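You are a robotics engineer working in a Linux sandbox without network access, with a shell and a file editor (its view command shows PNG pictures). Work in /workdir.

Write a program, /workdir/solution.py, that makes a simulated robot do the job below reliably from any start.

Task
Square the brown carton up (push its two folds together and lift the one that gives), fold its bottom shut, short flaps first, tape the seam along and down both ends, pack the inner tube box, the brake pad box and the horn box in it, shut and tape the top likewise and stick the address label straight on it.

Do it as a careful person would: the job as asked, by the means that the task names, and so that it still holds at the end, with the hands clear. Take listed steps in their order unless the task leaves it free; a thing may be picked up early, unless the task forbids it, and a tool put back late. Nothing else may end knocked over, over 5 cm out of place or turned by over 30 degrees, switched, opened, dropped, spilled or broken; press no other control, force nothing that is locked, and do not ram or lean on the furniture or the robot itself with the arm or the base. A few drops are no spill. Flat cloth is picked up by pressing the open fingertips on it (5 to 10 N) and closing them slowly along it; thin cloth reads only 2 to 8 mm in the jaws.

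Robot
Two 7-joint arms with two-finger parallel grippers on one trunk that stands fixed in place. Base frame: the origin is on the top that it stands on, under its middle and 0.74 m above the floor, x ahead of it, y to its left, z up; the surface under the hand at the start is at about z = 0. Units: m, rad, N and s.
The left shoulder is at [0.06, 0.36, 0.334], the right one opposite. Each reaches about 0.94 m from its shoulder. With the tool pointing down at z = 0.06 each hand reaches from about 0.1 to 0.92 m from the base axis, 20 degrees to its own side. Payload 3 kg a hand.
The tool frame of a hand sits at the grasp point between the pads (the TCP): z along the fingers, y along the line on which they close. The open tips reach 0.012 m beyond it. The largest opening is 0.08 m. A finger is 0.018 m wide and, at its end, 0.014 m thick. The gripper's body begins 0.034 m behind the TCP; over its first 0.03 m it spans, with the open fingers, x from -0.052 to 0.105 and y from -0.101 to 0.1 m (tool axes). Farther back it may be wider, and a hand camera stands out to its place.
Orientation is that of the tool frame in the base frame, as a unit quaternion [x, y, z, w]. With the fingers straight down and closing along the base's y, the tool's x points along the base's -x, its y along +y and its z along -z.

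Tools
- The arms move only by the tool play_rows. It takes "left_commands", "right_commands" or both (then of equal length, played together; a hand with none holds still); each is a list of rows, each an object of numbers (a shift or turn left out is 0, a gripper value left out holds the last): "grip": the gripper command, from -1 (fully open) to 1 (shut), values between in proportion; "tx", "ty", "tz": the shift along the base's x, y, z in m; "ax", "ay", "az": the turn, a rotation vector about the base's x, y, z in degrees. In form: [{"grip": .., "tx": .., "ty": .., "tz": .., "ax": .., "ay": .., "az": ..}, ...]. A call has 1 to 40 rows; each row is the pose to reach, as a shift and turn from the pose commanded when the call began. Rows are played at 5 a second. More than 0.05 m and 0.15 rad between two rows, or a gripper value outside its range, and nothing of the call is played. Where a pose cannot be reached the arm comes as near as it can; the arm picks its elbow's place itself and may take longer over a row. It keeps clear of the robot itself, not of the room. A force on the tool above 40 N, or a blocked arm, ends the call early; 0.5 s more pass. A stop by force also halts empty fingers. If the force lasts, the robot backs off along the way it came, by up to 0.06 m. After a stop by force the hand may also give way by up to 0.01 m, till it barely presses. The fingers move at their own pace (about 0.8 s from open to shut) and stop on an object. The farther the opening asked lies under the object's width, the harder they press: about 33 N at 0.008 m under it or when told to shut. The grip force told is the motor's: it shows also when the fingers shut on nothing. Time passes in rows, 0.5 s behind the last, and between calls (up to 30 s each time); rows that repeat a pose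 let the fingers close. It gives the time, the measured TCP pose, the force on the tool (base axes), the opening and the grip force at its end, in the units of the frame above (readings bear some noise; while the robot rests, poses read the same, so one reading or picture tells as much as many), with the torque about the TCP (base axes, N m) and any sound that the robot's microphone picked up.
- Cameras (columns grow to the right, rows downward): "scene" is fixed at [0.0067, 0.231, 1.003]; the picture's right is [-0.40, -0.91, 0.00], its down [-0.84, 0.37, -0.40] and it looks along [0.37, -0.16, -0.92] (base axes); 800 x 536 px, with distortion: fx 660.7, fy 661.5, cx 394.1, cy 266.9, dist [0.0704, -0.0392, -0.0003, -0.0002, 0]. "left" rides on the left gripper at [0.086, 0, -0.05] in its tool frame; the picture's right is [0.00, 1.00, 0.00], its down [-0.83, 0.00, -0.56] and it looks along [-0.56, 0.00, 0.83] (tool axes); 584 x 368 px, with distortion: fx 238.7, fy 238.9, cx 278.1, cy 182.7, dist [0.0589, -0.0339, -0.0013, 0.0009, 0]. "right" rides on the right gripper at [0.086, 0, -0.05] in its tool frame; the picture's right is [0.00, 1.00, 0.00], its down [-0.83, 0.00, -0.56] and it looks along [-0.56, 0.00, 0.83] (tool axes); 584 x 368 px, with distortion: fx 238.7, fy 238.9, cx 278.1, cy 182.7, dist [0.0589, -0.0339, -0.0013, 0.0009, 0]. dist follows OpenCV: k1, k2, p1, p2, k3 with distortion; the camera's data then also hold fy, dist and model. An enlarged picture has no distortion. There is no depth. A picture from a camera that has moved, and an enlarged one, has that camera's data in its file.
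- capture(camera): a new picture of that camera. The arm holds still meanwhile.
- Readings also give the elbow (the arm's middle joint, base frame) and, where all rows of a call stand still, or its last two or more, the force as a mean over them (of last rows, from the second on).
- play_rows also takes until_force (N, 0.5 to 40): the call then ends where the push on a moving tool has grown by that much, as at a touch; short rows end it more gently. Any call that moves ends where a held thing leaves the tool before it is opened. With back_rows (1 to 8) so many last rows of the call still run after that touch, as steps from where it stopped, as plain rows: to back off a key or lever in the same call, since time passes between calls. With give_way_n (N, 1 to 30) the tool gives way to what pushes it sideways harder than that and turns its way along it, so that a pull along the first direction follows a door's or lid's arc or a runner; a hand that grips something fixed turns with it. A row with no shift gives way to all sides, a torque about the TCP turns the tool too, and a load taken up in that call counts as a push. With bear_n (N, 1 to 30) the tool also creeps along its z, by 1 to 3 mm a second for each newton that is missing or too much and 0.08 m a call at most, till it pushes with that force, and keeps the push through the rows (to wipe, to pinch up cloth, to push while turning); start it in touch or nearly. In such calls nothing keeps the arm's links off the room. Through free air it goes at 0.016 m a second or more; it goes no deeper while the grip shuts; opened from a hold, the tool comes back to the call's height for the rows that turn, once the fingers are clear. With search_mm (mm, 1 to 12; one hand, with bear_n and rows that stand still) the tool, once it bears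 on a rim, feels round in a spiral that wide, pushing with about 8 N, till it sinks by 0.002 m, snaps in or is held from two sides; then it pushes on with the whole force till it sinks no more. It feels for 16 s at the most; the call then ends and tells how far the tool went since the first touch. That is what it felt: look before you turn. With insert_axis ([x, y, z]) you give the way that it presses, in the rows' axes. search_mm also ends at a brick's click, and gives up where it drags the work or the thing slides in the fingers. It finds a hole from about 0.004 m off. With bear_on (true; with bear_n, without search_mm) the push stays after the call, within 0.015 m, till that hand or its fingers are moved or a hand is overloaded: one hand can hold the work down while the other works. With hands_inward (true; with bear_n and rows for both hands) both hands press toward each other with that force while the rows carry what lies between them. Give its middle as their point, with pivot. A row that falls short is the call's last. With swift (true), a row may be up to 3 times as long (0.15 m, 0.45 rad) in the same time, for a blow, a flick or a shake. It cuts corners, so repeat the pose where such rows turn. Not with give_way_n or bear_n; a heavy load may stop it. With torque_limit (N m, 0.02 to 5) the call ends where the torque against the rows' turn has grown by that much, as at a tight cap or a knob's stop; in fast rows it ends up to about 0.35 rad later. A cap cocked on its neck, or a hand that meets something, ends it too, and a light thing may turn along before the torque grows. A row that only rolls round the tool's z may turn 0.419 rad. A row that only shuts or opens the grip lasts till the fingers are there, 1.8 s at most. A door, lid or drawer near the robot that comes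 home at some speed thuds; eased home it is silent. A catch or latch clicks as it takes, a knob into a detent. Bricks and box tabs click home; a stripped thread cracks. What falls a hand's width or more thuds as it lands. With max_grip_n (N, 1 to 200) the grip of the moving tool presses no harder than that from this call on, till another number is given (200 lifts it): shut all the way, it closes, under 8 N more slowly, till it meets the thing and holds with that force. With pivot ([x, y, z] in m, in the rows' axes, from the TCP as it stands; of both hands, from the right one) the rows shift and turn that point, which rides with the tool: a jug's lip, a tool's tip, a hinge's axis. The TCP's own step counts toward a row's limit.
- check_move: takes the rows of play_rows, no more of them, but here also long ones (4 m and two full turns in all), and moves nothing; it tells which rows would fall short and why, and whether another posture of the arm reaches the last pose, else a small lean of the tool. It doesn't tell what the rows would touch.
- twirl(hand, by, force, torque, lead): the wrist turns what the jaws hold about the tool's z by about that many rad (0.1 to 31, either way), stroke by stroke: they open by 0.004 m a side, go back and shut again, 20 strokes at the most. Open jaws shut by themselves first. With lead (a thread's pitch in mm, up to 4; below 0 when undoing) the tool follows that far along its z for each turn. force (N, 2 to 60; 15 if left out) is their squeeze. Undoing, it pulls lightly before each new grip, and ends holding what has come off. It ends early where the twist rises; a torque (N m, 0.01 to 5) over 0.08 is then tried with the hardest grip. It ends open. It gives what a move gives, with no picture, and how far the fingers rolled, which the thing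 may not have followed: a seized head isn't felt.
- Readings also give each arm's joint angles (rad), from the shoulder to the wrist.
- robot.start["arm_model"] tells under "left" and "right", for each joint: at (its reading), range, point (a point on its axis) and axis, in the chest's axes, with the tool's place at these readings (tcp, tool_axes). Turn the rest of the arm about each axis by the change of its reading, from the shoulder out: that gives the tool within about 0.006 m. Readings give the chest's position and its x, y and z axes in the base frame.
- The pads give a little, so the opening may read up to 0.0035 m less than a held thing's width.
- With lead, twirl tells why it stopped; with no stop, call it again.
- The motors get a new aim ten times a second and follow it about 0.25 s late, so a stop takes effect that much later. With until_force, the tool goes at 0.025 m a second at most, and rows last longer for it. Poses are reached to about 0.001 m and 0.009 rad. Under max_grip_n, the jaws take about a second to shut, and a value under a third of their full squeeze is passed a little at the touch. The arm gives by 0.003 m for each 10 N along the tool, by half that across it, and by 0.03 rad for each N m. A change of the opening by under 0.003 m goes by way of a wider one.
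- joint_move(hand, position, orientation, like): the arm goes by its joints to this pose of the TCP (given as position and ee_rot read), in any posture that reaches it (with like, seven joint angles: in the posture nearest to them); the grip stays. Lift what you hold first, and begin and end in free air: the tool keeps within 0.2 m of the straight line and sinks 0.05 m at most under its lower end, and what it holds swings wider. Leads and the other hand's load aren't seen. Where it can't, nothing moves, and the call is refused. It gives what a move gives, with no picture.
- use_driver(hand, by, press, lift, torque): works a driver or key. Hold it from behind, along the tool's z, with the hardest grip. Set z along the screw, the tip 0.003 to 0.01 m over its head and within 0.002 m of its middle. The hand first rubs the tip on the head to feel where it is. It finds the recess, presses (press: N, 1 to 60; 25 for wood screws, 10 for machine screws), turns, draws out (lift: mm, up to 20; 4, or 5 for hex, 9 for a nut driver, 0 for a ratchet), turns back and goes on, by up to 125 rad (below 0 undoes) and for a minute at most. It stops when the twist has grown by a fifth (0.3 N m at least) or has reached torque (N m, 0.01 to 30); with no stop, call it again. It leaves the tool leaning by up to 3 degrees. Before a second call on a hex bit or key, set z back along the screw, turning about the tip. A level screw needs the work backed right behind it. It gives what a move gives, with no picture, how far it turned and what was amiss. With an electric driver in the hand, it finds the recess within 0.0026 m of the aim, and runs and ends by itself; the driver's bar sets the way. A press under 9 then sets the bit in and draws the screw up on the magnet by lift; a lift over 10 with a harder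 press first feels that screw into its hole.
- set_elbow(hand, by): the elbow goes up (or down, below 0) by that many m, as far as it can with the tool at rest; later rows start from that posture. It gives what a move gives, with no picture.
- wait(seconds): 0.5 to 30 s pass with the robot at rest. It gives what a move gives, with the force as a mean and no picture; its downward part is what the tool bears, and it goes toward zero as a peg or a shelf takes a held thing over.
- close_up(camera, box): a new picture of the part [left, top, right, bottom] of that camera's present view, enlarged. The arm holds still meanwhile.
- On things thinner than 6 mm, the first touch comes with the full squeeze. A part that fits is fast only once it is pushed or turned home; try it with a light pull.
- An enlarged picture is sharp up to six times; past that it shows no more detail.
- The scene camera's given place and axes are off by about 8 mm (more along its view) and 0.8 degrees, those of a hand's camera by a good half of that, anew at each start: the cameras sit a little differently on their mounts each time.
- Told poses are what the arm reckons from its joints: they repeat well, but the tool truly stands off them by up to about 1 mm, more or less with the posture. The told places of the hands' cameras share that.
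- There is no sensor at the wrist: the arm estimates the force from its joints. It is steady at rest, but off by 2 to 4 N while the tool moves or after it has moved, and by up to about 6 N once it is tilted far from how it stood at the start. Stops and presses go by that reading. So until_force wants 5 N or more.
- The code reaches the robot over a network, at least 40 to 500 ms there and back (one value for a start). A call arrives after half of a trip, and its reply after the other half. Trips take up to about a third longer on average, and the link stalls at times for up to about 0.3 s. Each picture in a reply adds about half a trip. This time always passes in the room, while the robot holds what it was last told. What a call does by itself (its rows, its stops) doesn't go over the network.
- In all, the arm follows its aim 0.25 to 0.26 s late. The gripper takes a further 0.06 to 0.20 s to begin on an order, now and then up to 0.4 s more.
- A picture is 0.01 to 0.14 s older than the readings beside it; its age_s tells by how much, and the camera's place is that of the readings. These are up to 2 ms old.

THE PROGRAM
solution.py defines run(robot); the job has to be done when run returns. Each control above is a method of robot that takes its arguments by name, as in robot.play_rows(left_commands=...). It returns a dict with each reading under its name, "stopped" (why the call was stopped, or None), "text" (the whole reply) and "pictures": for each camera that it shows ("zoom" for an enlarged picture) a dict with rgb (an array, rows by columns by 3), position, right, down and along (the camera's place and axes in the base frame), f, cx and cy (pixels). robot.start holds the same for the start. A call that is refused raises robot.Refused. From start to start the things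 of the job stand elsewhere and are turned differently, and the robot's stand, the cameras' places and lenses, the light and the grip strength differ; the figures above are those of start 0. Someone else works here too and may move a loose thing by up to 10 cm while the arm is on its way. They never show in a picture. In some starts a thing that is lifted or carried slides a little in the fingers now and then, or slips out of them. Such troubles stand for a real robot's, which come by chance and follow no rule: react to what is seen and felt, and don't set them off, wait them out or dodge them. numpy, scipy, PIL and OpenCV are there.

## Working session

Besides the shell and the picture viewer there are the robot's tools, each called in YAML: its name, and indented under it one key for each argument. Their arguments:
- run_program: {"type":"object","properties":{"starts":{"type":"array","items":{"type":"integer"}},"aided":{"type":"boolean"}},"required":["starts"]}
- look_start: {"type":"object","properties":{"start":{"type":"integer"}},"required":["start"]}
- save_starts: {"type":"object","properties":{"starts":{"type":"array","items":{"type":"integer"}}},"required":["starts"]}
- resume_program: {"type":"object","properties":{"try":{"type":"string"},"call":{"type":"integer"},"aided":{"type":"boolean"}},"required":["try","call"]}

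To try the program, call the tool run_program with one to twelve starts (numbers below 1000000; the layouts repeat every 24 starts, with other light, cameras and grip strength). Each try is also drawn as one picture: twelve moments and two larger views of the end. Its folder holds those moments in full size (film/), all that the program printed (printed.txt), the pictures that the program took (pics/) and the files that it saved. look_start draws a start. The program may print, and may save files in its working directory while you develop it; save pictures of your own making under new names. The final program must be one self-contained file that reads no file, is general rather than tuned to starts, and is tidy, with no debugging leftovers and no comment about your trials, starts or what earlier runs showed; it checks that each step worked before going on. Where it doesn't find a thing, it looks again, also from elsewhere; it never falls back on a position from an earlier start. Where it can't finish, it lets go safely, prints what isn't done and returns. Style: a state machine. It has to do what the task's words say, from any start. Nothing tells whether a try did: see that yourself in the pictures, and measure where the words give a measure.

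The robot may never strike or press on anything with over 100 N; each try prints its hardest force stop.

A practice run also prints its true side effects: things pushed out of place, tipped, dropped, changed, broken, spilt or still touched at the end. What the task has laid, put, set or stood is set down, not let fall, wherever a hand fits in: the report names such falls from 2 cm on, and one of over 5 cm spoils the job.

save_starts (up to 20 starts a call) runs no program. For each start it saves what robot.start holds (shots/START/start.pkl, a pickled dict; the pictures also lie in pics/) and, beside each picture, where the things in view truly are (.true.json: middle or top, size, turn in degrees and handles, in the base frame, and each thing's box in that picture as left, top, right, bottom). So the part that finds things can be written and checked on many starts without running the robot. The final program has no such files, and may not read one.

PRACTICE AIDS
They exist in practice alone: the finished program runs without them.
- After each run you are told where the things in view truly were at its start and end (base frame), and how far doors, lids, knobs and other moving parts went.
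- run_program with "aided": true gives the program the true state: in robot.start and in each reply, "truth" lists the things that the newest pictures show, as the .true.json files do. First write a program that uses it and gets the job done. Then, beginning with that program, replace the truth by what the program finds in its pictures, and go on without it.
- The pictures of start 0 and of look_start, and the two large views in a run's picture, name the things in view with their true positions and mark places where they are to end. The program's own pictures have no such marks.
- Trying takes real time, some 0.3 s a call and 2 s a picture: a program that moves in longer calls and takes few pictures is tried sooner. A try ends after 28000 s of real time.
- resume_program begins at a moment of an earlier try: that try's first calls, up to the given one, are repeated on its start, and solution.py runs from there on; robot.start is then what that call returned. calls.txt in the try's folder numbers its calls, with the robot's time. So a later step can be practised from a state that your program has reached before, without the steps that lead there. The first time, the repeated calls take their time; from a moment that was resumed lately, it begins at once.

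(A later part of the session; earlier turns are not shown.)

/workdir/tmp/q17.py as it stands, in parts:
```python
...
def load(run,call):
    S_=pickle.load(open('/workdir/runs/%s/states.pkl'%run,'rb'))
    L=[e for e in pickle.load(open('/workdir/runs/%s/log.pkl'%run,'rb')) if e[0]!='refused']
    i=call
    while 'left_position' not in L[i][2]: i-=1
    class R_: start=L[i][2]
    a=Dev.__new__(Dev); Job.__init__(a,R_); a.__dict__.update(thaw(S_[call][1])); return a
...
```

View /workdir/tmp/end075b.png

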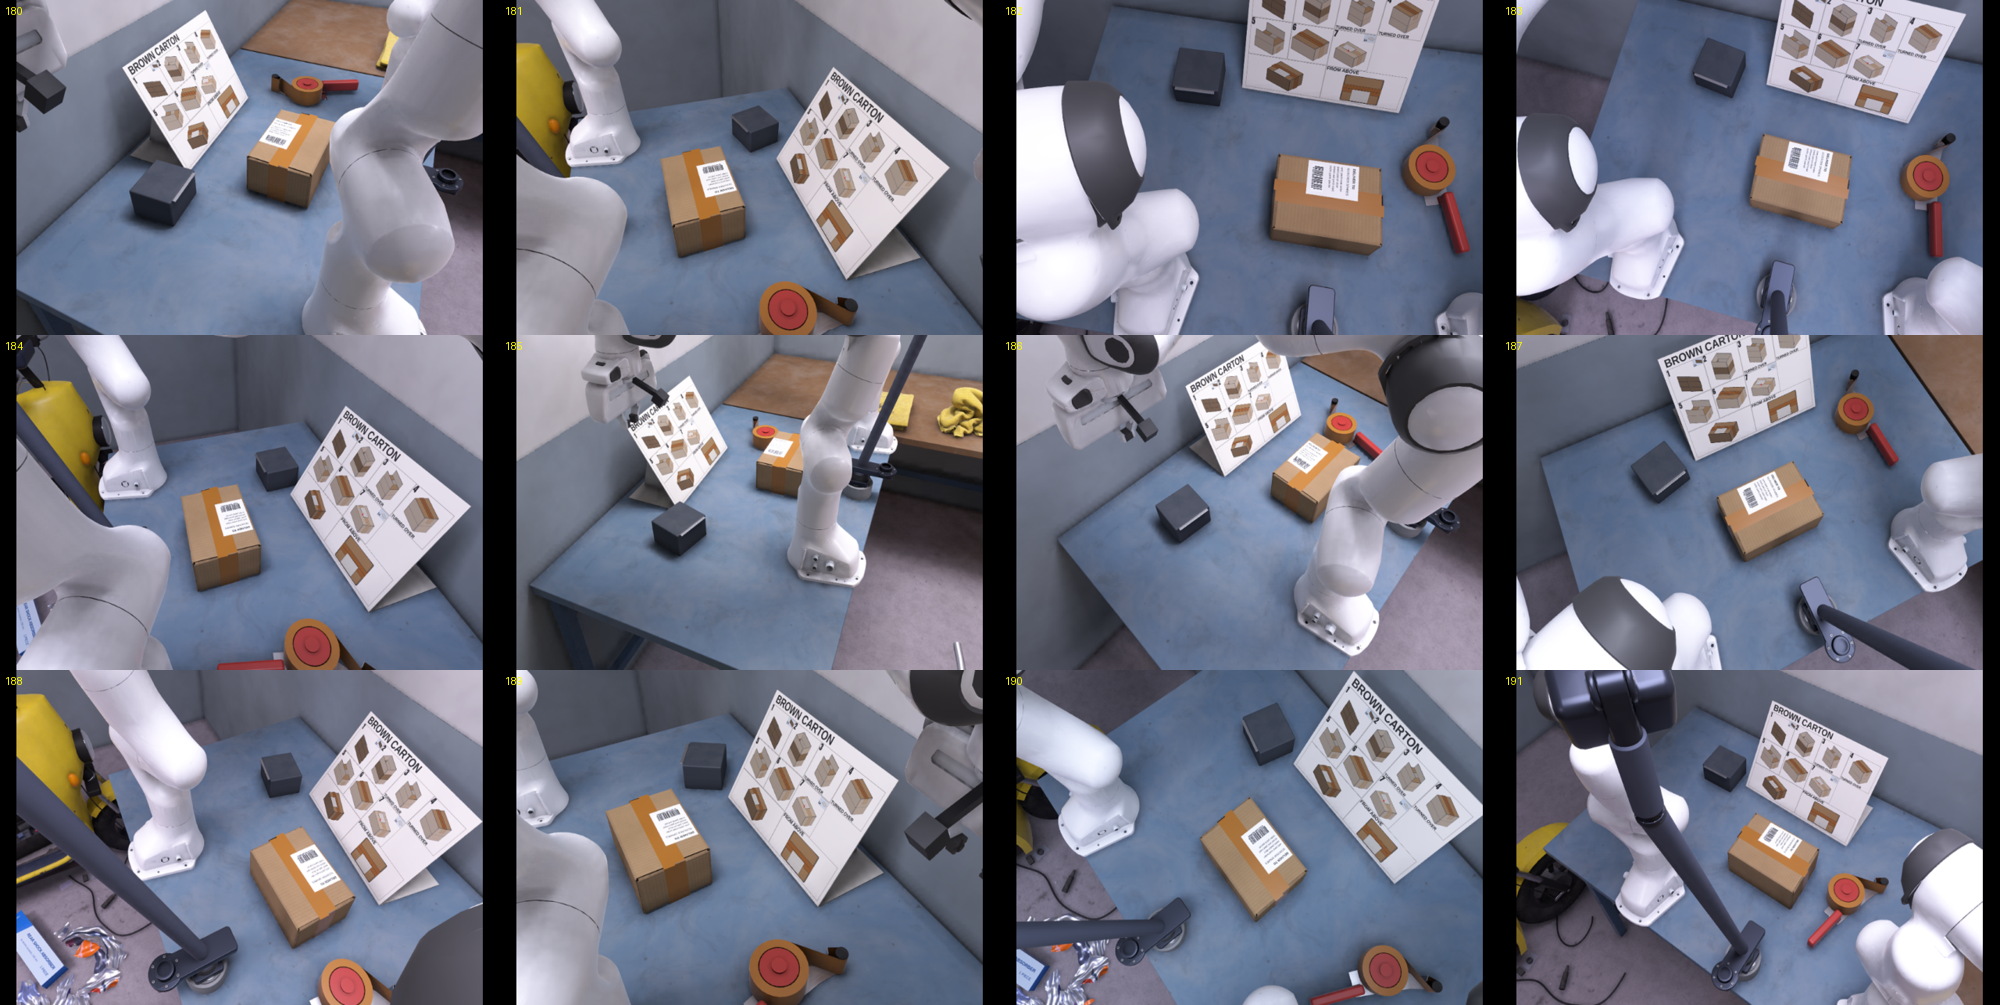

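run_program:
  starts: [168,169,170,171,172,173,174,175,176,177,178,179]

```text
start 168: the program ran to its end; ended at 1492 s after 712 calls; force stops 0; side effects: none; picture: runs/076_start168/film.png
truly, at the start (base frame, m): brown carton middle [0.3, 0.043, 0.002], turned -80.0 degrees; inner tube box middle [0.253, 0.3, 0.025], turned 164.0 degrees; brown carton inside top [0.256, 0.035, 0.084], turned -80.0 degrees; brake pad box middle [0.31, 0.409, 0.015], turned 62.0 degrees; horn box middle [0.419, 0.382, 0.023], turned -165.0 degrees; address label middle [0.425, 0.265, 0.075], turned -91.0 degrees; carton leaflet middle [0.626, -0.042, 0.133], turned -92.0 degrees; label feeder middle [0.451, 0.265, 0.038], turned -91.0 degrees; brown carton left top flap middle [0.38, 0.093, 0.008], turned to 0.0 degrees (shut 90.0, open 0.0); brown carton front top flap middle [0.39, 0.059, 0.002], turned to 0.0 degrees (shut 90.0, open 0.0); brown carton back top flap middle [0.418, -0.098, 0.011], turned to 0.0 degrees (shut 90.0, open 0.0); brown carton left wall middle [0.294, 0.078, 0.008], turned to 2.0 degrees (shut 90.0, open 0.0); brown carton back wall middle [0.329, -0.114, 0.011], turned to 178.0 degrees (shut 90.0, open 0.0)
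truly, at the end (base frame, m): brown carton middle [0.334, 0.003, 0.052], turned -90.0 degrees; address label middle [0.293, 0.004, 0.105], turned 0.0 degrees
truly, parts that move: brown carton left top flap turns from 90 (shut) to 0 (open) degrees: 0 at the start, -118 to 113.4 on the way, 89.9 at the end; brown carton front top flap turns from 90 (shut) to 0 (open) degrees: 0 at the start, -103.2 to 90.3 on the way, 90.2 at the end; brown carton back top flap turns from 90 (shut) to 0 (open) degrees: 0 at the start, -105 to 90.3 on the way, 90.2 at the end; brown carton left wall turns from 90 (shut) to 0 (open) degrees: 2 at the start, 2 to 134 on the way, 87.7 at the end; brown carton back wall turns from 90 (shut) to 0 (open) degrees: 178 at the start, 46 to 178 on the way, 92.3 at the end; brown carton right wall turns from 90 (shut) to 0 (open) degrees: 2 at the start, 2 to 88.3 on the way, 87.7 at the end; brown carton right top flap turns from 90 (shut) to 0 (open) degrees: -0 at the start, -115.8 to 113.6 on the way, 89.9 at the end; brown carton back bottom flap turns from 90 (shut) to 0 (open) degrees: 0 at the start, -103.4 to 90.3 on the way, 90 at the end

start 169: the program ran to its end; ended at 1771 s after 775 calls; force stops 0; side effects: none; picture: runs/076_start169/film.png
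truly, at the start (base frame, m): brown carton middle [0.321, 0.049, 0.002], turned -82.0 degrees; inner tube box middle [0.195, 0.264, 0.025], turned 113.0 degrees; brown carton inside top [0.277, 0.042, 0.084], turned -82.0 degrees; brake pad box middle [0.259, 0.423, 0.015], turned -81.0 degrees; horn box middle [0.365, 0.388, 0.023], turned -123.0 degrees; address label middle [0.511, 0.208, 0.075], turned -72.0 degrees; carton leaflet middle [0.601, -0.149, 0.133], turned -87.0 degrees; red tape gun middle [0.312, -0.344, 0.029], turned -20.0 degrees; brown carton right top flap middle [0.436, -0.132, 0.005], turned to -0.0 degrees (shut 90.0, open 0.0); brown carton back top flap middle [0.434, -0.096, 0.011], turned to 0.0 degrees (shut 90.0, open 0.0); brown carton back wall middle [0.344, -0.109, 0.011], turned to 178.0 degrees (shut 90.0, open 0.0)
truly, at the end (base frame, m): brown carton middle [0.333, 0.002, 0.052], turned -90.0 degrees; address label middle [0.292, 0.003, 0.105], turned 0.0 degrees
truly, parts that move: brown carton right top flap turns from 90 (shut) to 0 (open) degrees: -0 at the start, -119.1 to 116.2 on the way, 89.9 at the end; brown carton back top flap turns from 90 (shut) to 0 (open) degrees: 0 at the start, -103.9 to 90.3 on the way, 90.2 at the end; brown carton back wall turns from 90 (shut) to 0 (open) degrees: 178 at the start, 46 to 178 on the way, 92.3 at the end; brown carton right wall turns from 90 (shut) to 0 (open) degrees: 2 at the start, 2 to 89.5 on the way, 87.7 at the end; brown carton right bottom flap turns from 90 (shut) to 0 (open) degrees: -0 at the start, -0 to 122.2 on the way, 89.7 at the end; brown carton back bottom flap turns from 90 (shut) to 0 (open) degrees: 0 at the start, -102.4 to 90.3 on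 the way, 90 at the end; brown carton front top flap turns from 90 (shut) to 0 (open) degrees: 0 at the start, -103.5 to 90.3 on the way, 90.2 at the end; brown carton left top flap turns from 90 (shut) to 0 (open) degrees: 0 at the start, -115.9 to 113.5 on the way, 89.9 at the end

start 170: the program ran to its end; ended at 1516 s after 675 calls; force stops 0; side effects: none; picture: runs/076_start170/film.png
truly, at the start (base frame, m): brown carton middle [0.301, 0.02, 0.002], turned -88.0 degrees; inner tube box middle [0.181, 0.215, 0.025], turned -145.0 degrees; brown carton inside top [0.257, 0.019, 0.084], turned -88.0 degrees; brake pad box middle [0.281, 0.458, 0.015], turned -141.0 degrees; horn box middle [0.319, 0.302, 0.023], turned -7.0 degrees; address label middle [0.489, 0.215, 0.075], turned -77.0 degrees; carton leaflet middle [0.636, -0.092, 0.133], turned -91.0 degrees; label feeder middle [0.514, 0.22, 0.038], turned -77.0 degrees; brown carton left top flap middle [0.388, 0.058, 0.008], turned to 0.0 degrees (shut 90.0, open 0.0); brown carton front top flap middle [0.392, 0.023, 0.002], turned to 0.0 degrees (shut 90.0, open 0.0); brown carton left wall middle [0.3, 0.055, 0.008], turned to 2.0 degrees (shut 90.0, open 0.0); brown carton back top flap middle [0.397, -0.137, 0.011], turned to 0.0 degrees (shut 90.0, open 0.0); brown carton back wall middle [0.306, -0.14, 0.011], turned to 178.0 degrees (shut 90.0, open 0.0); brown carton left bottom flap middle [0.213, 0.053, 0.008], turned to 0.0 degrees (shut 90.0, open 0.0); brown carton front bottom flap middle [0.21, 0.018, 0.002], turned to 0.0 degrees (shut 90.0, open 0.0); brown carton back bottom flap middle [0.214, -0.142, 0.011], turned to 0.0 degrees (shut 90.0, open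 0.0)
truly, at the end (base frame, m): brown carton middle [0.358, 0.0, 0.052], turned -90.0 degrees; address label middle [0.316, -0.008, 0.105], turned -180.0 degrees
truly, parts that move: brown carton left top flap turns from 90 (shut) to 0 (open) degrees: 0 at the start, -115.2 to 113.8 on the way, 89.9 at the end; brown carton front top flap turns from 90 (shut) to 0 (open) degrees: 0 at the start, -103.3 to 90.3 on the way, 90.2 at the end; brown carton left wall turns from 90 (shut) to 0 (open) degrees: 2 at the start, 2 to 134 on the way, 87.6 at the end; brown carton back top flap turns from 90 (shut) to 0 (open) degrees: 0 at the start, -103.8 to 90.3 on the way, 90.2 at the end; brown carton back wall turns from 90 (shut) to 0 (open) degrees: 178 at the start, 46 to 178 on the way, 92.4 at the end; brown carton left bottom flap turns from 90 (shut) to 0 (open) degrees: 0 at the start, 0 to 123.5 on the way, 89.7 at the end; brown carton front bottom flap turns from 90 (shut) to 0 (open) degrees: 0 at the start, -102.4 to 90.3 on the way, 90 at the end; brown carton back bottom flap turns from 90 (shut) to 0 (open) degrees: 0 at the start, -103.2 to 90.3 on the way, 90 at the end

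start 171: the program ran to its end; ended at 1630 s after 709 calls; force stops 0; side effects: none; picture: runs/076_start171/film.png
truly, at the start (base frame, m): brown carton middle [0.301, 0.057, 0.002], turned -88.0 degrees; inner tube box middle [0.275, 0.291, 0.025], turned 77.0 degrees; brown carton inside top [0.256, 0.055, 0.084], turned -88.0 degrees; brake pad box middle [0.27, 0.434, 0.015], turned 58.0 degrees; horn box middle [0.419, 0.413, 0.023], turned -41.0 degrees; address label middle [0.463, 0.234, 0.075], turned -89.0 degrees; label feeder middle [0.489, 0.235, 0.038], turned -89.0 degrees; brown carton left top flap middle [0.387, 0.095, 0.008], turned to 0.0 degrees (shut 90.0, open 0.0); brown carton front top flap middle [0.392, 0.06, 0.002], turned to 0.0 degrees (shut 90.0, open 0.0); carton leaflet middle [0.609, -0.172, 0.133], turned -89.0 degrees; brown carton back top flap middle [0.398, -0.099, 0.011], turned to 0.0 degrees (shut 90.0, open 0.0); brown carton left wall middle [0.299, 0.092, 0.008], turned to 2.0 degrees (shut 90.0, open 0.0); brown carton back wall middle [0.307, -0.103, 0.011], turned to 178.0 degrees (shut 90.0, open 0.0); brown carton left bottom flap middle [0.212, 0.089, 0.008], turned to 0.0 degrees (shut 90.0, open 0.0); brown carton front bottom flap middle [0.209, 0.053, 0.002], turned to 0.0 degrees (shut 90.0, open 0.0); brown carton back bottom flap middle [0.215, -0.106, 0.011], turned to 0.0 degrees (shut 90.0, open 0.0)
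truly, at the end (base frame, m): brown carton middle [0.344, 0.007, 0.052], turned -89.0 degrees; address label middle [0.303, -0.002, 0.105], turned -179.0 degrees
truly, parts that move: brown carton left top flap turns from 90 (shut) to 0 (open) degrees: 0 at the start, -114.3 to 114.5 on the way, 89.9 at the end; brown carton front top flap turns from 90 (shut) to 0 (open) degrees: 0 at the start, -103.1 to 90.3 on the way, 90.2 at the end; brown carton back top flap turns from 90 (shut) to 0 (open) degrees: 0 at the start, -105.2 to 90.3 on the way, 90.2 at the end; brown carton left wall turns from 90 (shut) to 0 (open) degrees: 2 at the start, 2 to 134 on the way, 88 at the end; brown carton back wall turns from 90 (shut) to 0 (open) degrees: 178 at the start, 46 to 178 on the way, 92 at the end; brown carton left bottom flap turns from 90 (shut) to 0 (open) degrees: 0 at the start, 0 to 123.2 on the way, 89.7 at the end; brown carton front bottom flap turns from 90 (shut) to 0 (open) degrees: 0 at the start, -103.6 to 90.3 on the way, 90 at the end; brown carton back bottom flap turns from 90 (shut) to 0 (open) degrees: 0 at the start, -103 to 90.3 on the way, 90 at the end

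start 172: the program ran to its end; ended at 1543 s after 693 calls; force stops 0; side effects: none; picture: runs/076_start172/film.png
truly, at the start (base frame, m): brown carton middle [0.302, -0.127, 0.002], turned -96.0 degrees; brown carton inside top [0.258, -0.122, 0.084], turned -96.0 degrees; brake pad box middle [0.33, 0.363, 0.015], turned 130.0 degrees; horn box middle [0.336, 0.226, 0.023], turned 101.0 degrees; address label middle [0.454, 0.222, 0.075], turned -63.0 degrees; carton leaflet middle [0.637, -0.193, 0.133], turned -91.0 degrees; brown carton left top flap middle [0.393, -0.102, 0.008], turned to 0.0 degrees (shut 90.0, open 0.0); brown carton front top flap middle [0.393, -0.137, 0.002], turned to 0.0 degrees (shut 90.0, open 0.0); brown carton back top flap middle [0.375, -0.296, 0.011], turned to 0.0 degrees (shut 90.0, open 0.0); label feeder middle [0.477, 0.234, 0.038], turned -63.0 degrees; brown carton left wall middle [0.306, -0.092, 0.008], turned to 2.0 degrees (shut 90.0, open 0.0); brown carton back wall middle [0.284, -0.286, 0.011], turned to 178.0 degrees (shut 90.0, open 0.0); brown carton left bottom flap middle [0.219, -0.082, 0.008], turned to 0.0 degrees (shut 90.0, open 0.0); brown carton front bottom flap middle [0.211, -0.117, 0.002], turned to 0.0 degrees (shut 90.0, open 0.0); red tape gun middle [0.346, -0.474, 0.029], turned -17.0 degrees; brown carton back bottom flap middle [0.193, -0.275, 0.011], turned to 0.0 degrees (shut 90.0, open 0.0)
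truly, at the end (base frame, m): brown carton middle [0.359, -0.005, 0.052], turned -91.0 degrees; address label middle [0.319, -0.011, 0.105], turned 178.0 degrees; red tape gun middle [0.345, -0.475, 0.029], turned -16.0 degrees
truly, parts that move: brown carton left top flap turns from 90 (shut) to 0 (open) degrees: 0 at the start, -114 to 112.9 on the way, 89.9 at the end; brown carton front top flap turns from 90 (shut) to 0 (open) degrees: 0 at the start, -103.4 to 90.3 on the way, 90.2 at the end; brown carton back top flap turns from 90 (shut) to 0 (open) degrees: 0 at the start, -104.9 to 90.3 on the way, 90.2 at the end; brown carton left wall turns from 90 (shut) to 0 (open) degrees: 2 at the start, 2 to 133.8 on the way, 87.8 at the end; brown carton back wall turns from 90 (shut) to 0 (open) degrees: 178 at the start, 46.2 to 178 on the way, 92.2 at the end; brown carton left bottom flap turns from 90 (shut) to 0 (open) degrees: 0 at the start, 0 to 123.2 on the way, 89.7 at the end; brown carton front bottom flap turns from 90 (shut) to 0 (open) degrees: 0 at the start, -103.7 to 90.3 on the way, 90 at the end; brown carton back bottom flap turns from 90 (shut) to 0 (open) degrees: 0 at the start, -102.8 to 90.3 on the way, 90 at the end

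start 173: the program ran to its end; ended at 1958 s after 826 calls; force stops 0; side effects: none; picture: runs/076_start173/film.png
truly, at the start (base frame, m): brown carton middle [0.291, 0.122, 0.002], turned -79.0 degrees; inner tube box middle [0.24, 0.324, 0.025], turned 150.0 degrees; brown carton inside top [0.247, 0.114, 0.084], turned -79.0 degrees; brake pad box middle [0.348, 0.327, 0.015], turned -76.0 degrees; horn box middle [0.428, 0.47, 0.023], turned 77.0 degrees; address label middle [0.441, 0.33, 0.075], turned -98.0 degrees; carton leaflet middle [0.575, -0.06, 0.133], turned -91.0 degrees; brown carton back top flap middle [0.411, -0.017, 0.011], turned to 0.0 degrees (shut 90.0, open 0.0); brown carton front top flap middle [0.38, 0.14, 0.002], turned to 0.0 degrees (shut 90.0, open 0.0); brown carton left top flap middle [0.37, 0.174, 0.008], turned to 0.0 degrees (shut 90.0, open 0.0); brown carton right top flap middle [0.414, -0.052, 0.005], turned to -0.0 degrees (shut 90.0, open 0.0); brown carton back wall middle [0.322, -0.035, 0.011], turned to 178.0 degrees (shut 90.0, open 0.0); label feeder middle [0.466, 0.326, 0.038], turned -98.0 degrees; brown carton left wall middle [0.284, 0.157, 0.008], turned to 2.0 degrees (shut 90.0, open 0.0); brown carton right wall middle [0.329, -0.069, 0.005], turned to 2.0 degrees (shut 90.0, open 0.0); brown carton back bottom flap middle [0.232, -0.052, 0.011], turned to 0.0 degrees (shut 90.0, open 0.0)
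truly, at the end (base frame, m): brown carton middle [0.372, 0.041, 0.052], turned -90.0 degrees; address label middle [0.331, 0.032, 0.105], turned -180.0 degrees; label feeder middle [0.466, 0.326, 0.038], turned -98.0 degrees
truly, parts that move: brown carton back top flap turns from 90 (shut) to 0 (open) degrees: 0 at the start, -104.2 to 90.3 on the way, 90.2 at the end; brown carton front top flap turns from 90 (shut) to 0 (open) degrees: 0 at the start, -102.3 to 90.3 on the way, 90.2 at the end; brown carton left top flap turns from 90 (shut) to 0 (open) degrees: 0 at the start, -115.5 to 114 on the way, 89.9 at the end; brown carton right top flap turns from 90 (shut) to 0 (open) degrees: -0 at the start, -118.6 to 115.2 on the way, 89.9 at the end; brown carton back wall turns from 90 (shut) to 0 (open) degrees: 178 at the start, 45.8 to 178 on the way, 92.3 at the end; brown carton left wall turns from 90 (shut) to 0 (open) degrees: 2 at the start, 2 to 134.2 on the way, 87.7 at the end; brown carton right wall turns from 90 (shut) to 0 (open) degrees: 2 at the start, 2 to 134.2 on the way, 87.7 at the end; brown carton back bottom flap turns from 90 (shut) to 0 (open) degrees: 0 at the start, -103.2 to 90.3 on the way, 90 at the end

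start 174: the program ran to its end; ended at 1715 s after 743 calls; force stops 0; side effects: none; picture: runs/076_start174/film.png
truly, at the start (base frame, m): brown carton middle [0.251, 0.003, 0.002], turned -105.0 degrees; inner tube box middle [0.26, 0.239, 0.025], turned 161.0 degrees; brown carton inside top [0.208, 0.015, 0.084], turned -105.0 degrees; brake pad box middle [0.363, 0.412, 0.015], turned -118.0 degrees; horn box middle [0.228, 0.341, 0.023], turned -3.0 degrees; address label middle [0.378, 0.245, 0.075], turned -90.0 degrees; carton leaflet middle [0.636, -0.12, 0.133], turned -90.0 degrees; label feeder middle [0.404, 0.245, 0.038], turned -90.0 degrees; brown carton left top flap middle [0.345, 0.014, 0.008], turned to 0.0 degrees (shut 90.0, open 0.0); brown carton front top flap middle [0.34, -0.02, 0.002], turned to 0.0 degrees (shut 90.0, open 0.0); brown carton left wall middle [0.261, 0.037, 0.008], turned to 2.0 degrees (shut 90.0, open 0.0)
truly, at the end (base frame, m): brown carton middle [0.333, 0.004, 0.052], turned -89.0 degrees; address label middle [0.292, 0.003, 0.105], turned 2.0 degrees
truly, parts that move: brown carton left top flap turns from 90 (shut) to 0 (open) degrees: 0 at the start, -106.2 to 113.5 on the way, 90 at the end; brown carton front top flap turns from 90 (shut) to 0 (open) degrees: 0 at the start, -103.6 to 90.3 on the way, 90.2 at the end; brown carton left wall turns from 90 (shut) to 0 (open) degrees: 2 at the start, 2 to 134.1 on the way, 87.7 at the end; brown carton back top flap turns from 90 (shut) to 0 (open) degrees: 0 at the start, -104.6 to 90.3 on the way, 90.2 at the end; brown carton back wall turns from 90 (shut) to 0 (open) degrees: 178 at the start, 45.9 to 178 on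 the way, 92.3 at the end; brown carton back bottom flap turns from 90 (shut) to 0 (open) degrees: 0 at the start, -103.5 to 90.3 on the way, 90 at the end; brown carton front bottom flap turns from 90 (shut) to 0 (open) degrees: 0 at the start, -102.4 to 90.3 on the way, 90 at the end; brown carton left bottom flap turns from 90 (shut) to 0 (open) degrees: 0 at the start, 0 to 124.1 on the way, 89.7 at the end

start 175: the program ran to its end; ended at 1563 s after 728 calls; force stops 0; side effects: none; picture: runs/076_start175/film.png
truly, at the start (base frame, m): brown carton middle [0.301, 0.015, 0.002], turned -71.0 degrees; inner tube box middle [0.198, 0.25, 0.025], turned 152.0 degrees; brown carton inside top [0.259, 0.0, 0.084], turned -71.0 degrees; brake pad box middle [0.255, 0.413, 0.015], turned 88.0 degrees; horn box middle [0.332, 0.244, 0.023], turned 73.0 degrees; address label middle [0.507, 0.202, 0.075], turned -74.0 degrees; carton leaflet middle [0.625, -0.106, 0.133], turned -84.0 degrees; brown carton front top flap middle [0.388, 0.044, 0.002], turned to 0.0 degrees (shut 90.0, open 0.0); brown carton left top flap middle [0.373, 0.076, 0.008], turned to 0.0 degrees (shut 90.0, open 0.0); brown carton back top flap middle [0.439, -0.107, 0.011], turned to 0.0 degrees (shut 90.0, open 0.0); label feeder middle [0.532, 0.209, 0.038], turned -74.0 degrees; brown carton right top flap middle [0.447, -0.142, 0.005], turned to -0.0 degrees (shut 90.0, open 0.0); brown carton left wall middle [0.29, 0.048, 0.008], turned to 2.0 degrees (shut 90.0, open 0.0); brown carton back wall middle [0.353, -0.137, 0.011], turned to 178.0 degrees (shut 90.0, open 0.0); brown carton right wall middle [0.364, -0.17, 0.005], turned to 2.0 degrees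 (shut 90.0, open 0.0); brown carton left bottom flap middle [0.207, 0.02, 0.008], turned to 0.0 degrees (shut 90.0, open 0.0)
truly, at the end (base frame, m): brown carton middle [0.36, 0.004, 0.052], turned -90.0 degrees; address label middle [0.319, -0.003, 0.105], turned 179.0 degrees; red tape gun middle [0.327, -0.401, 0.029], turned 4.0 degrees
truly, parts that move: brown carton front top flap turns from 90 (shut) to 0 (open) degrees: 0 at the start, -103.1 to 90.3 on the way, 90.2 at the end; brown carton left top flap turns from 90 (shut) to 0 (open) degrees: 0 at the start, -117.9 to 114.5 on the way, 89.9 at the end; brown carton back top flap turns from 90 (shut) to 0 (open) degrees: 0 at the start, -105.3 to 90.3 on the way, 90.2 at the end; brown carton right top flap turns from 90 (shut) to 0 (open) degrees: -0 at the start, -116.6 to 114.1 on the way, 89.9 at the end; brown carton left wall turns from 90 (shut) to 0 (open) degrees: 2 at the start, 2 to 134.3 on the way, 87.8 at the end; brown carton back wall turns from 90 (shut) to 0 (open) degrees: 178 at the start, 45.7 to 178 on the way, 92.2 at the end; brown carton right wall turns from 90 (shut) to 0 (open) degrees: 2 at the start, 2 to 134.3 on the way, 87.8 at the end; brown carton left bottom flap turns from 90 (shut) to 0 (open) degrees: 0 at the start, 0 to 122.6 on the way, 89.7 at the end
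pack: the fingers missed the brake pad box

start 176: the program ran to its end; ended at 1632 s after 718 calls; force stops 0; side effects: none; picture: runs/076_start176/film.png
truly, at the start (base frame, m): brown carton middle [0.249, 0.019, 0.002], turned -67.0 degrees; inner tube box middle [0.426, 0.428, 0.025], turned -132.0 degrees; brown carton inside top [0.208, 0.001, 0.084], turned -67.0 degrees; brake pad box middle [0.339, 0.255, 0.015], turned 108.0 degrees; horn box middle [0.196, 0.266, 0.023], turned 44.0 degrees; address label middle [0.454, 0.256, 0.075], turned -96.0 degrees; carton leaflet middle [0.631, -0.044, 0.133], turned -89.0 degrees; label feeder middle [0.48, 0.254, 0.038], turned -96.0 degrees; brown carton back top flap middle [0.396, -0.092, 0.011], turned to 0.0 degrees (shut 90.0, open 0.0); brown carton front top flap middle [0.333, 0.055, 0.002], turned to 0.0 degrees (shut 90.0, open 0.0); brown carton left top flap middle [0.315, 0.086, 0.008], turned to 0.0 degrees (shut 90.0, open 0.0)
truly, at the end (base frame, m): brown carton middle [0.334, 0.006, 0.052], turned -89.0 degrees; address label middle [0.293, -0.002, 0.105], turned -179.0 degrees; red tape gun middle [0.349, -0.38, 0.029], turned -21.0 degrees
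truly, parts that move: brown carton back top flap turns from 90 (shut) to 0 (open) degrees: 0 at the start, -104.2 to 90.3 on the way, 90.2 at the end; brown carton front top flap turns from 90 (shut) to 0 (open) degrees: 0 at the start, -103 to 90.3 on the way, 90.2 at the end; brown carton left top flap turns from 90 (shut) to 0 (open) degrees: 0 at the start, -113.6 to 112.9 on the way, 89.9 at the end; brown carton back wall turns from 90 (shut) to 0 (open) degrees: 178 at the start, 46.1 to 178 on the way, 92.2 at the end; brown carton back bottom flap turns from 90 (shut) to 0 (open) degrees: 0 at the start, -102.9 to 90.3 on the way, 90 at the end; brown carton right wall turns from 90 (shut) to 0 (open) degrees: 2 at the start, 2 to 88.7 on the way, 87.8 at the end; brown carton right top flap turns from 90 (shut) to 0 (open) degrees: -0 at the start, -120.9 to 115.1 on the way, 89.9 at the end; brown carton front bottom flap turns from 90 (shut) to 0 (open) degrees: 0 at the start, -101.7 to 90.3 on the way, 90 at the end

start 177: the program ran to its end; ended at 1575 s after 747 calls; force stops 0; side effects: none; picture: runs/076_start177/film.png
truly, at the start (base frame, m): inner tube box middle [0.166, 0.228, 0.025], turned -87.0 degrees; brown carton inside top [0.23, 0.006, 0.084], turned -95.0 degrees; brake pad box middle [0.299, 0.239, 0.015], turned -68.0 degrees; horn box middle [0.369, 0.428, 0.023], turned 175.0 degrees; address label middle [0.469, 0.287, 0.075], turned -112.0 degrees; carton leaflet middle [0.593, -0.046, 0.133], turned -89.0 degrees; label feeder middle [0.493, 0.277, 0.038], turned -112.0 degrees; brown carton left top flap middle [0.364, 0.03, 0.008], turned to 0.0 degrees (shut 90.0, open 0.0); brown carton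 front top flap middle [0.365, -0.006, 0.002], turned to 0.0 degrees (shut 90.0, open 0.0); brown carton left wall middle [0.277, 0.037, 0.008], turned to 2.0 degrees (shut 90.0, open 0.0); brown carton back top flap middle [0.352, -0.165, 0.011], turned to 0.0 degrees (shut 90.0, open 0.0)
truly, at the end (base frame, m): brown carton middle [0.359, 0.003, 0.052], turned -91.0 degrees; address label middle [0.319, -0.009, 0.105], turned 180.0 degrees; red tape gun middle [0.387, -0.38, 0.029], turned 0.0 degrees
truly, parts that move: brown carton left top flap turns from 90 (shut) to 0 (open) degrees: 0 at the start, -116 to 113.9 on the way, 89.9 at the end; brown carton front top flap turns from 90 (shut) to 0 (open) degrees: 0 at the start, -103.4 to 90.3 on the way, 90.2 at the end; brown carton left wall turns from 90 (shut) to 0 (open) degrees: 2 at the start, 2 to 133.9 on the way, 87.6 at the end; brown carton back top flap turns from 90 (shut) to 0 (open) degrees: 0 at the start, -104 to 90.3 on the way, 90.2 at the end; brown carton back wall turns from 90 (shut) to 0 (open) degrees: 178 at the start, 46.1 to 178 on the way, 92.4 at the end; brown carton back bottom flap turns from 90 (shut) to 0 (open) degrees: 0 at the start, -103.2 to 90.3 on the way, 90 at the end; brown carton front bottom flap turns from 90 (shut) to 0 (open) degrees: 0 at the start, -103.4 to 90.3 on the way, 90 at the end; brown carton left bottom flap turns from 90 (shut) to 0 (open) degrees: 0 at the start, 0 to 122.8 on the way, 89.7 at the end
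pack: the carton seems to have moved

start 178: the program ran to its end; ended at 1516 s after 676 calls; force stops 0; side effects: none; picture: runs/076_start178/film.png
truly, at the start (base frame, m): brown carton middle [0.275, 0.25, 0.002], turned -75.0 degrees; inner tube box middle [0.397, 0.621, 0.025], turned 35.0 degrees; brown carton inside top [0.232, 0.239, 0.084], turned -75.0 degrees; brake pad box middle [0.128, 0.59, 0.015], turned -128.0 degrees; horn box middle [0.249, 0.434, 0.023], turned -35.0 degrees; address label middle [0.48, 0.462, 0.075], turned -103.0 degrees; carton leaflet middle [0.602, 0.119, 0.133], turned -96.0 degrees; brown carton back top flap middle [0.405, 0.119, 0.011], turned to 0.0 degrees (shut 90.0, open 0.0); brown carton right top flap middle [0.41, 0.084, 0.005], turned to -0.0 degrees (shut 90.0, open 0.0); brown carton back wall middle [0.317, 0.096, 0.011], turned to 178.0 degrees (shut 90.0, open 0.0); brown carton right wall middle [0.326, 0.062, 0.005], turned to 2.0 degrees (shut 90.0, open 0.0); brown carton front top flap middle [0.364, 0.274, 0.002], turned to 0.0 degrees (shut 90.0, open 0.0); brown carton left top flap middle [0.351, 0.307, 0.008], turned to 0.0 degrees (shut 90.0, open 0.0); red tape gun middle [0.371, -0.185, 0.029], turned 1.0 degrees; label feeder middle [0.505, 0.456, 0.038], turned -103.0 degrees; brown carton right bottom flap middle [0.241, 0.039, 0.005], turned to -0.0 degrees (shut 90.0, open 0.0)
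truly, at the end (base frame, m): brown carton middle [0.357, -0.002, 0.052], turned -90.0 degrees; address label middle [0.316, -0.007, 0.105], turned -180.0 degrees; label feeder middle [0.505, 0.456, 0.038], turned -103.0 degrees
truly, parts that move: brown carton back top flap turns from 90 (shut) to 0 (open) degrees: 0 at the start, -104.5 to 90.3 on the way, 90.2 at the end; brown carton right top flap turns from 90 (shut) to 0 (open) degrees: -0 at the start, -121.8 to 116.3 on the way, 89.9 at the end; brown carton back wall turns from 90 (shut) to 0 (open) degrees: 178 at the start, 46 to 178 on the way, 92.2 at the end; brown carton right wall turns from 90 (shut) to 0 (open) degrees: 2 at the start, 2 to 134 on the way, 87.8 at the end; brown carton front top flap turns from 90 (shut) to 0 (open) degrees: 0 at the start, -103.5 to 90.3 on the way, 90.2 at the end; brown carton left top flap turns from 90 (shut) to 0 (open) degrees: 0 at the start, -114.1 to 113.4 on the way, 89.9 at the end; brown carton right bottom flap turns from 90 (shut) to 0 (open) degrees: -0 at the start, -0 to 123.1 on the way, 89.7 at the end; brown carton back bottom flap turns from 90 (shut) to 0 (open) degrees: 0 at the start, -103.2 to 90.3 on the way, 90 at the end

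start 179: the program ran to its end; ended at 2224 s after 1014 calls; force stops 0; side effects: none; picture: runs/076_start179/film.png
truly, at the start (base frame, m): brown carton middle [0.221, 0.217, 0.002], turned -106.0 degrees; inner tube box middle [0.224, 0.443, 0.025], turned -64.0 degrees; brown carton inside top [0.178, 0.229, 0.084], turned -106.0 degrees; brake pad box middle [0.403, 0.58, 0.015], turned -33.0 degrees; horn box middle [0.352, 0.445, 0.023], turned 123.0 degrees; address label middle [0.489, 0.432, 0.075], turned -89.0 degrees; carton leaflet middle [0.585, 0.028, 0.133], turned -101.0 degrees; label feeder middle [0.515, 0.432, 0.038], turned -89.0 degrees; brown carton left top flap middle [0.315, 0.227, 0.008], turned to 0.0 degrees (shut 90.0, open 0.0)
truly, at the end (base frame, m): brown carton middle [0.371, 0.086, 0.052], turned -90.0 degrees; address label middle [0.331, 0.078, 0.105], turned -179.0 degrees; label feeder middle [0.514, 0.432, 0.038], turned -89.0 degrees
truly, parts that move: brown carton left top flap turns from 90 (shut) to 0 (open) degrees: 0 at the start, -113.3 to 113 on the way, 89.9 at the end; brown carton right top flap turns from 90 (shut) to 0 (open) degrees: -0 at the start, -121.8 to 115.8 on the way, 89.9 at the end; brown carton back top flap turns from 90 (shut) to 0 (open) degrees: 0 at the start, -104.4 to 90.3 on the way, 90.2 at the end; brown carton right wall turns from 90 (shut) to 0 (open) degrees: 2 at the start, 2 to 134.2 on the way, 87.7 at the end; brown carton back wall turns from 90 (shut) to 0 (open) degrees: 178 at the start, 45.8 to 178 on the way, 92.3 at the end; brown carton back bottom flap turns from 90 (shut) to 0 (open) degrees: 0 at the start, -103 to 90.3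 on the way, 90 at the end; brown carton front top flap turns from 90 (shut) to 0 (open) degrees: 0 at the start, -103.3 to 90.3 on the way, 90.2 at the end; brown carton left wall turns from 90 (shut) to 0 (open) degrees: 2 at the start, 2 to 134.2 on the way, 87.7 at the end
make_room: stopped in row 7 (left hand): the held thing left the tool; the commanded pose is now the measured one
make_room: the fingers missed the inner tube box
square: the right arm finds no way
put_back: stopped in row 8 (left hand): the held thing left the tool; the commanded pose is now the measured one
```

```bash
cd /workdir && md5sum solution.py runs/076_start179/solution.py runs/075_start180/solution.py && python3 -c "
from PIL import Image, ImageDraw
import glob
W=500
m=Image.new('RGB',(W*4,313*3))
for i,s in enumerate(range(168,180)):
    f=sorted(glob.glob(f'runs/076_start{s}/film/*.png'))[-1]
    im=Image.open(f); 
    m.paste(im.resize((W,313)),((i%4)*W,(i//4)*313)); ImageDraw.Draw(m).text(((i%4)*W+5,(i//4)*313+5),str(s),fill=(255,255,0))
m.save('tmp/end076b.png')
"; for s in 168 169 170 171 172 173 174 175 176 177 178 179; do echo "== $s"; cat runs/076_start$s/printed.txt; done; grep -n "left the tool" runs/076_start179/calls.txt | cut -c1-220; tail -30 runs/076_start179/calls.txt | cut -c1-200
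```

```text
bd0d06d56d01f635c11d22dc7c4e7131  solution.py
bd0d06d56d01f635c11d22dc7c4e7131  runs/076_start179/solution.py
bd0d06d56d01f635c11d22dc7c4e7131  runs/075_start180/solution.py
== 168
== 169
== 170
== 171
== 172
== 173
== 174
== 175
pack: the fingers missed the brake pad box
== 176
== 177
pack: the carton seems to have moved
== 178
== 179
make_room: stopped in row 7 (left hand): the held thing left the tool; the commanded pose is now the measured one
make_room: the fingers missed the inner tube box
square: the right arm finds no way
put_back: stopped in row 8 (left hand): the held thing left the tool; the commanded pose is now the measured one
973 2171.3 s wait
974 2171.4 s capture
975 2176.4 s joint_move
976 2178.2 s joint_move
977 2181.6 s joint_move
978 2183.0 s play_rows
979 2184.1 s wait
980 2184.2 s capture
981 2188.0 s play_rows
982 2189.4 s play_rows
983 2190.5 s wait
984 2190.8 s capture
985 2192.9 s play_rows
986 2195.3 s play_rows
987 2196.4 s wait
988 2196.5 s capture
989 2198.3 s joint_move
990 2201.3 s play_rows
991 2203.2 s play_rows
992 2204.4 s play_rows
993 2205.4 s play_rows
994 2207.7 s joint_move
995 2210.8 s joint_move
996 2215.0 s joint_move
997 2216.2 s wait
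998 2216.3 s capture
999 2218.2 s joint_move
1000 2219.3 s wait
1001 2219.4 s capture
1002 2223.6 s joint_move
```

View /workdir/tmp/end076b.png

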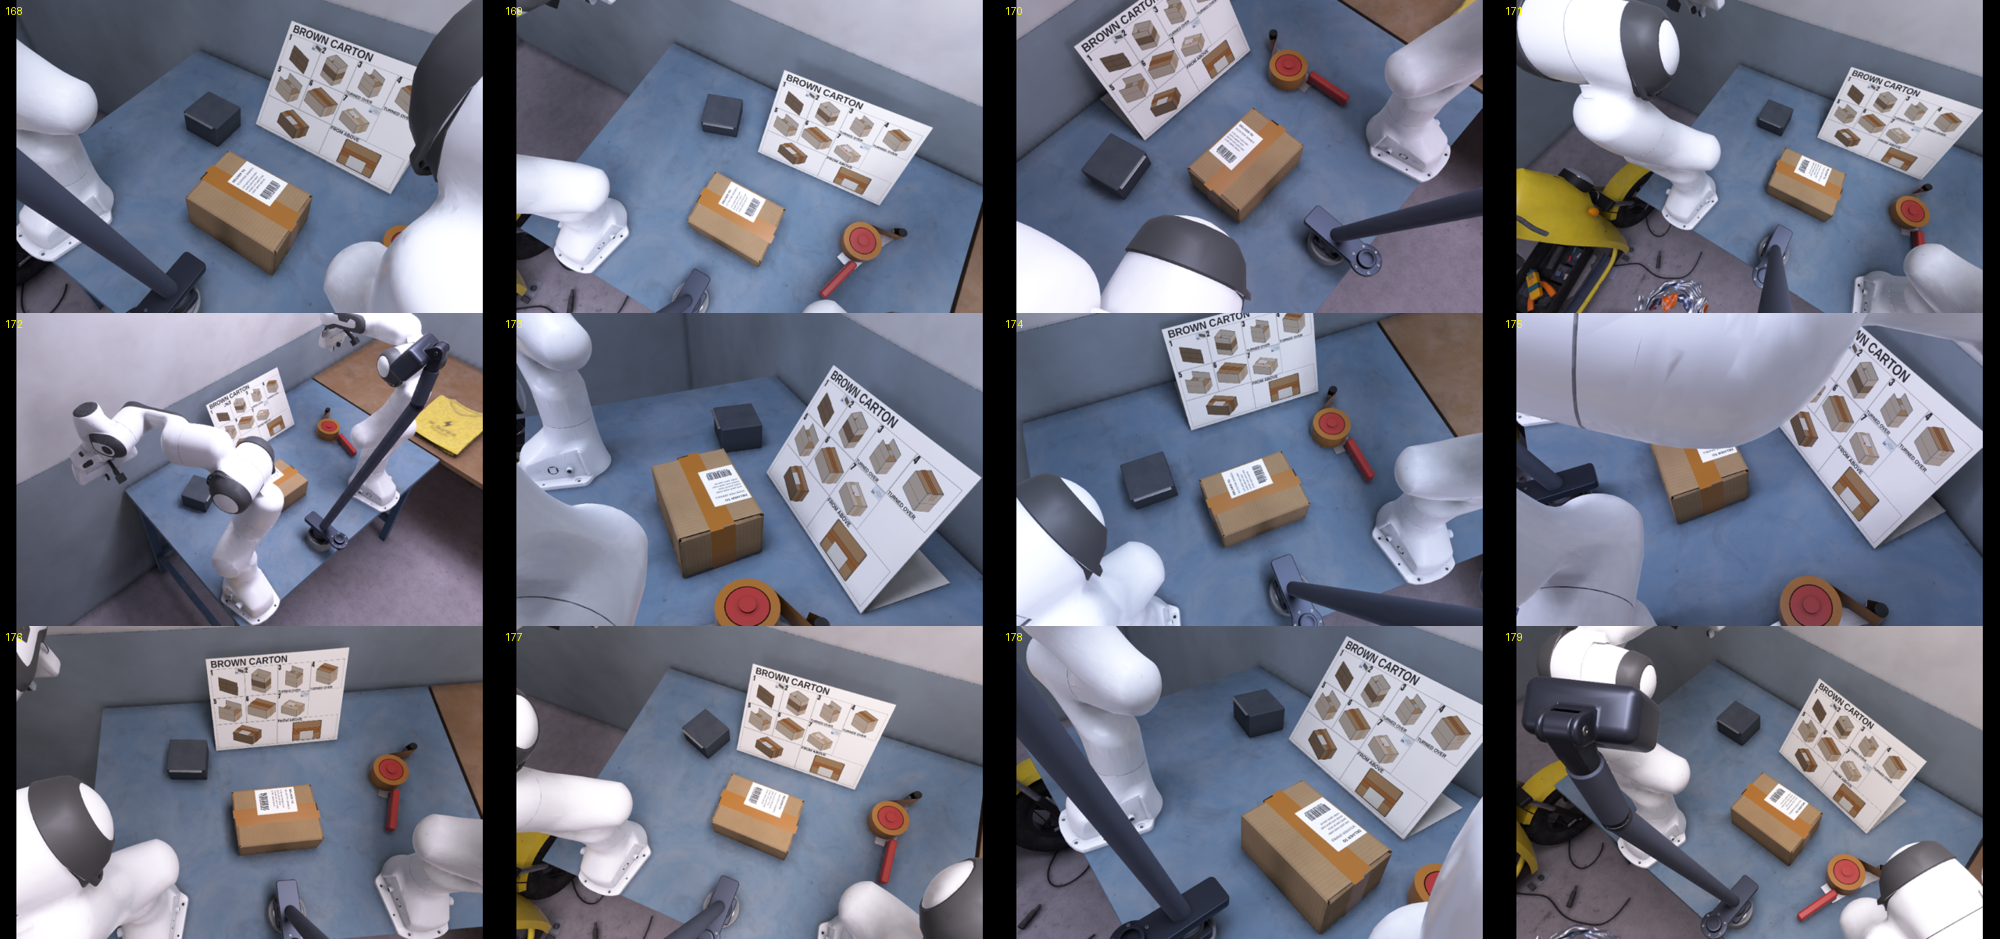

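View /workdir/runs/076_start179/film.png

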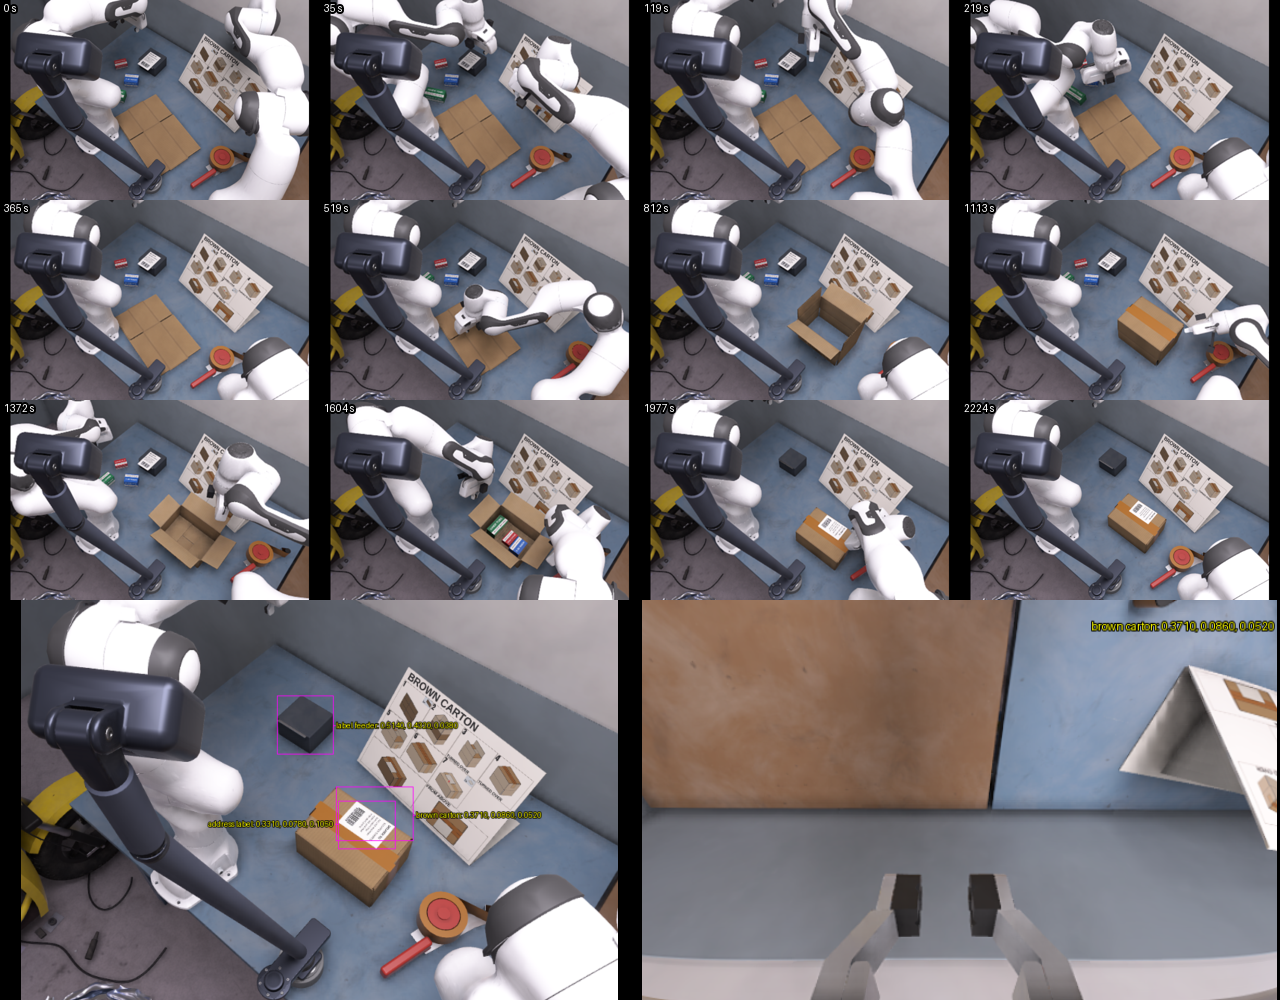

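```bash
cd /workdir && cat > tmp/chk24.py <<'E'
import glob, cv2, numpy as np, json
from PIL import Image, ImageDraw
runs=[f'runs/076_start{s}' for s in range(168,180)]+[f'runs/075_start{s}' for s in range(180,192)]
W,H=330,208
A=Image.new('RGB',(W*6,H*4)); B=Image.new('RGB',(W*6,H*4))
for i,r in enumerate(runs):
    fs=sorted(glob.glob(r+'/pics/*.png'),key=lambda f:int(f.split('/')[-1].split('_')[0]))
    fs=[f for f in fs if 'scene' not in f]
    g=[];o=[]
    for f in fs:
        im=cv2.imread(f); h=cv2.cvtColor(im,cv2.COLOR_BGR2HSV)
        j=json.load(open(f[:-4]+'.json'))
        g.append(((h[...,0]>50)&(h[...,0]<90)&(h[...,1]>90)&(h[...,2]>25)).sum())
        c=h[60:300,130:450]
        brown=((c[...,0]>5)&(c[...,0]<22)&(c[...,1]>60)).sum()
        tape=((c[...,0]>8)&(c[...,0]<20)&(c[...,1]>175)&(c[...,2]>110)).sum()
        red=(((c[...,0]<4)|(c[...,0]>172))&(c[...,1]>140)).sum()
        o.append((tape if brown>2.5*tape and red<50 else 0))
    g=np.array(g);o=np.array(o)
    last=np.nonzero(g>250)[0][-1]
    k=max(range(max(0,last-3),last+1),key=lambda k:g[k])
    A.paste(Image.open(fs[k]).resize((W,H)),((i%6)*W,(i//6)*H)); ImageDraw.Draw(A).text(((i%6)*W+4,(i//6)*H+4),r[-3:]+' '+fs[k].split('/')[-1],fill=(255,255,0))
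    lo=int(0.4*last); hi=last-15
    k=lo+int(np.argmax(o[lo:hi]))
    B.paste(Image.open(fs[k]).resize((W,H)),((i%6)*W,(i//6)*H)); ImageDraw.Draw(B).text(((i%6)*W+4,(i//6)*H+4),r[-3:]+' '+fs[k].split('/')[-1],fill=(255,255,0))
A.save('tmp/packed24.png');B.save('tmp/bottom24.png')
C=Image.new('RGB',(400*5,252*2))
for i,s in enumerate((172,175)):
    fs=sorted(glob.glob(f'runs/076_start{s}/pics/*.png'),key=lambda f:int(f.split('/')[-1].split('_')[0]))
    for n,f in enumerate(fs[-10:][::2]):
        C.paste(Image.open(f).resize((400,252)),(n*400,i*252)); ImageDraw.Draw(C).text((n*400+4,i*252+4),f'{s} '+f.split('/')[-1],fill=(255,255,0))
C.save('tmp/hidden2.png')
E
python3 tmp/chk24.py
```

```text
(no output)
```

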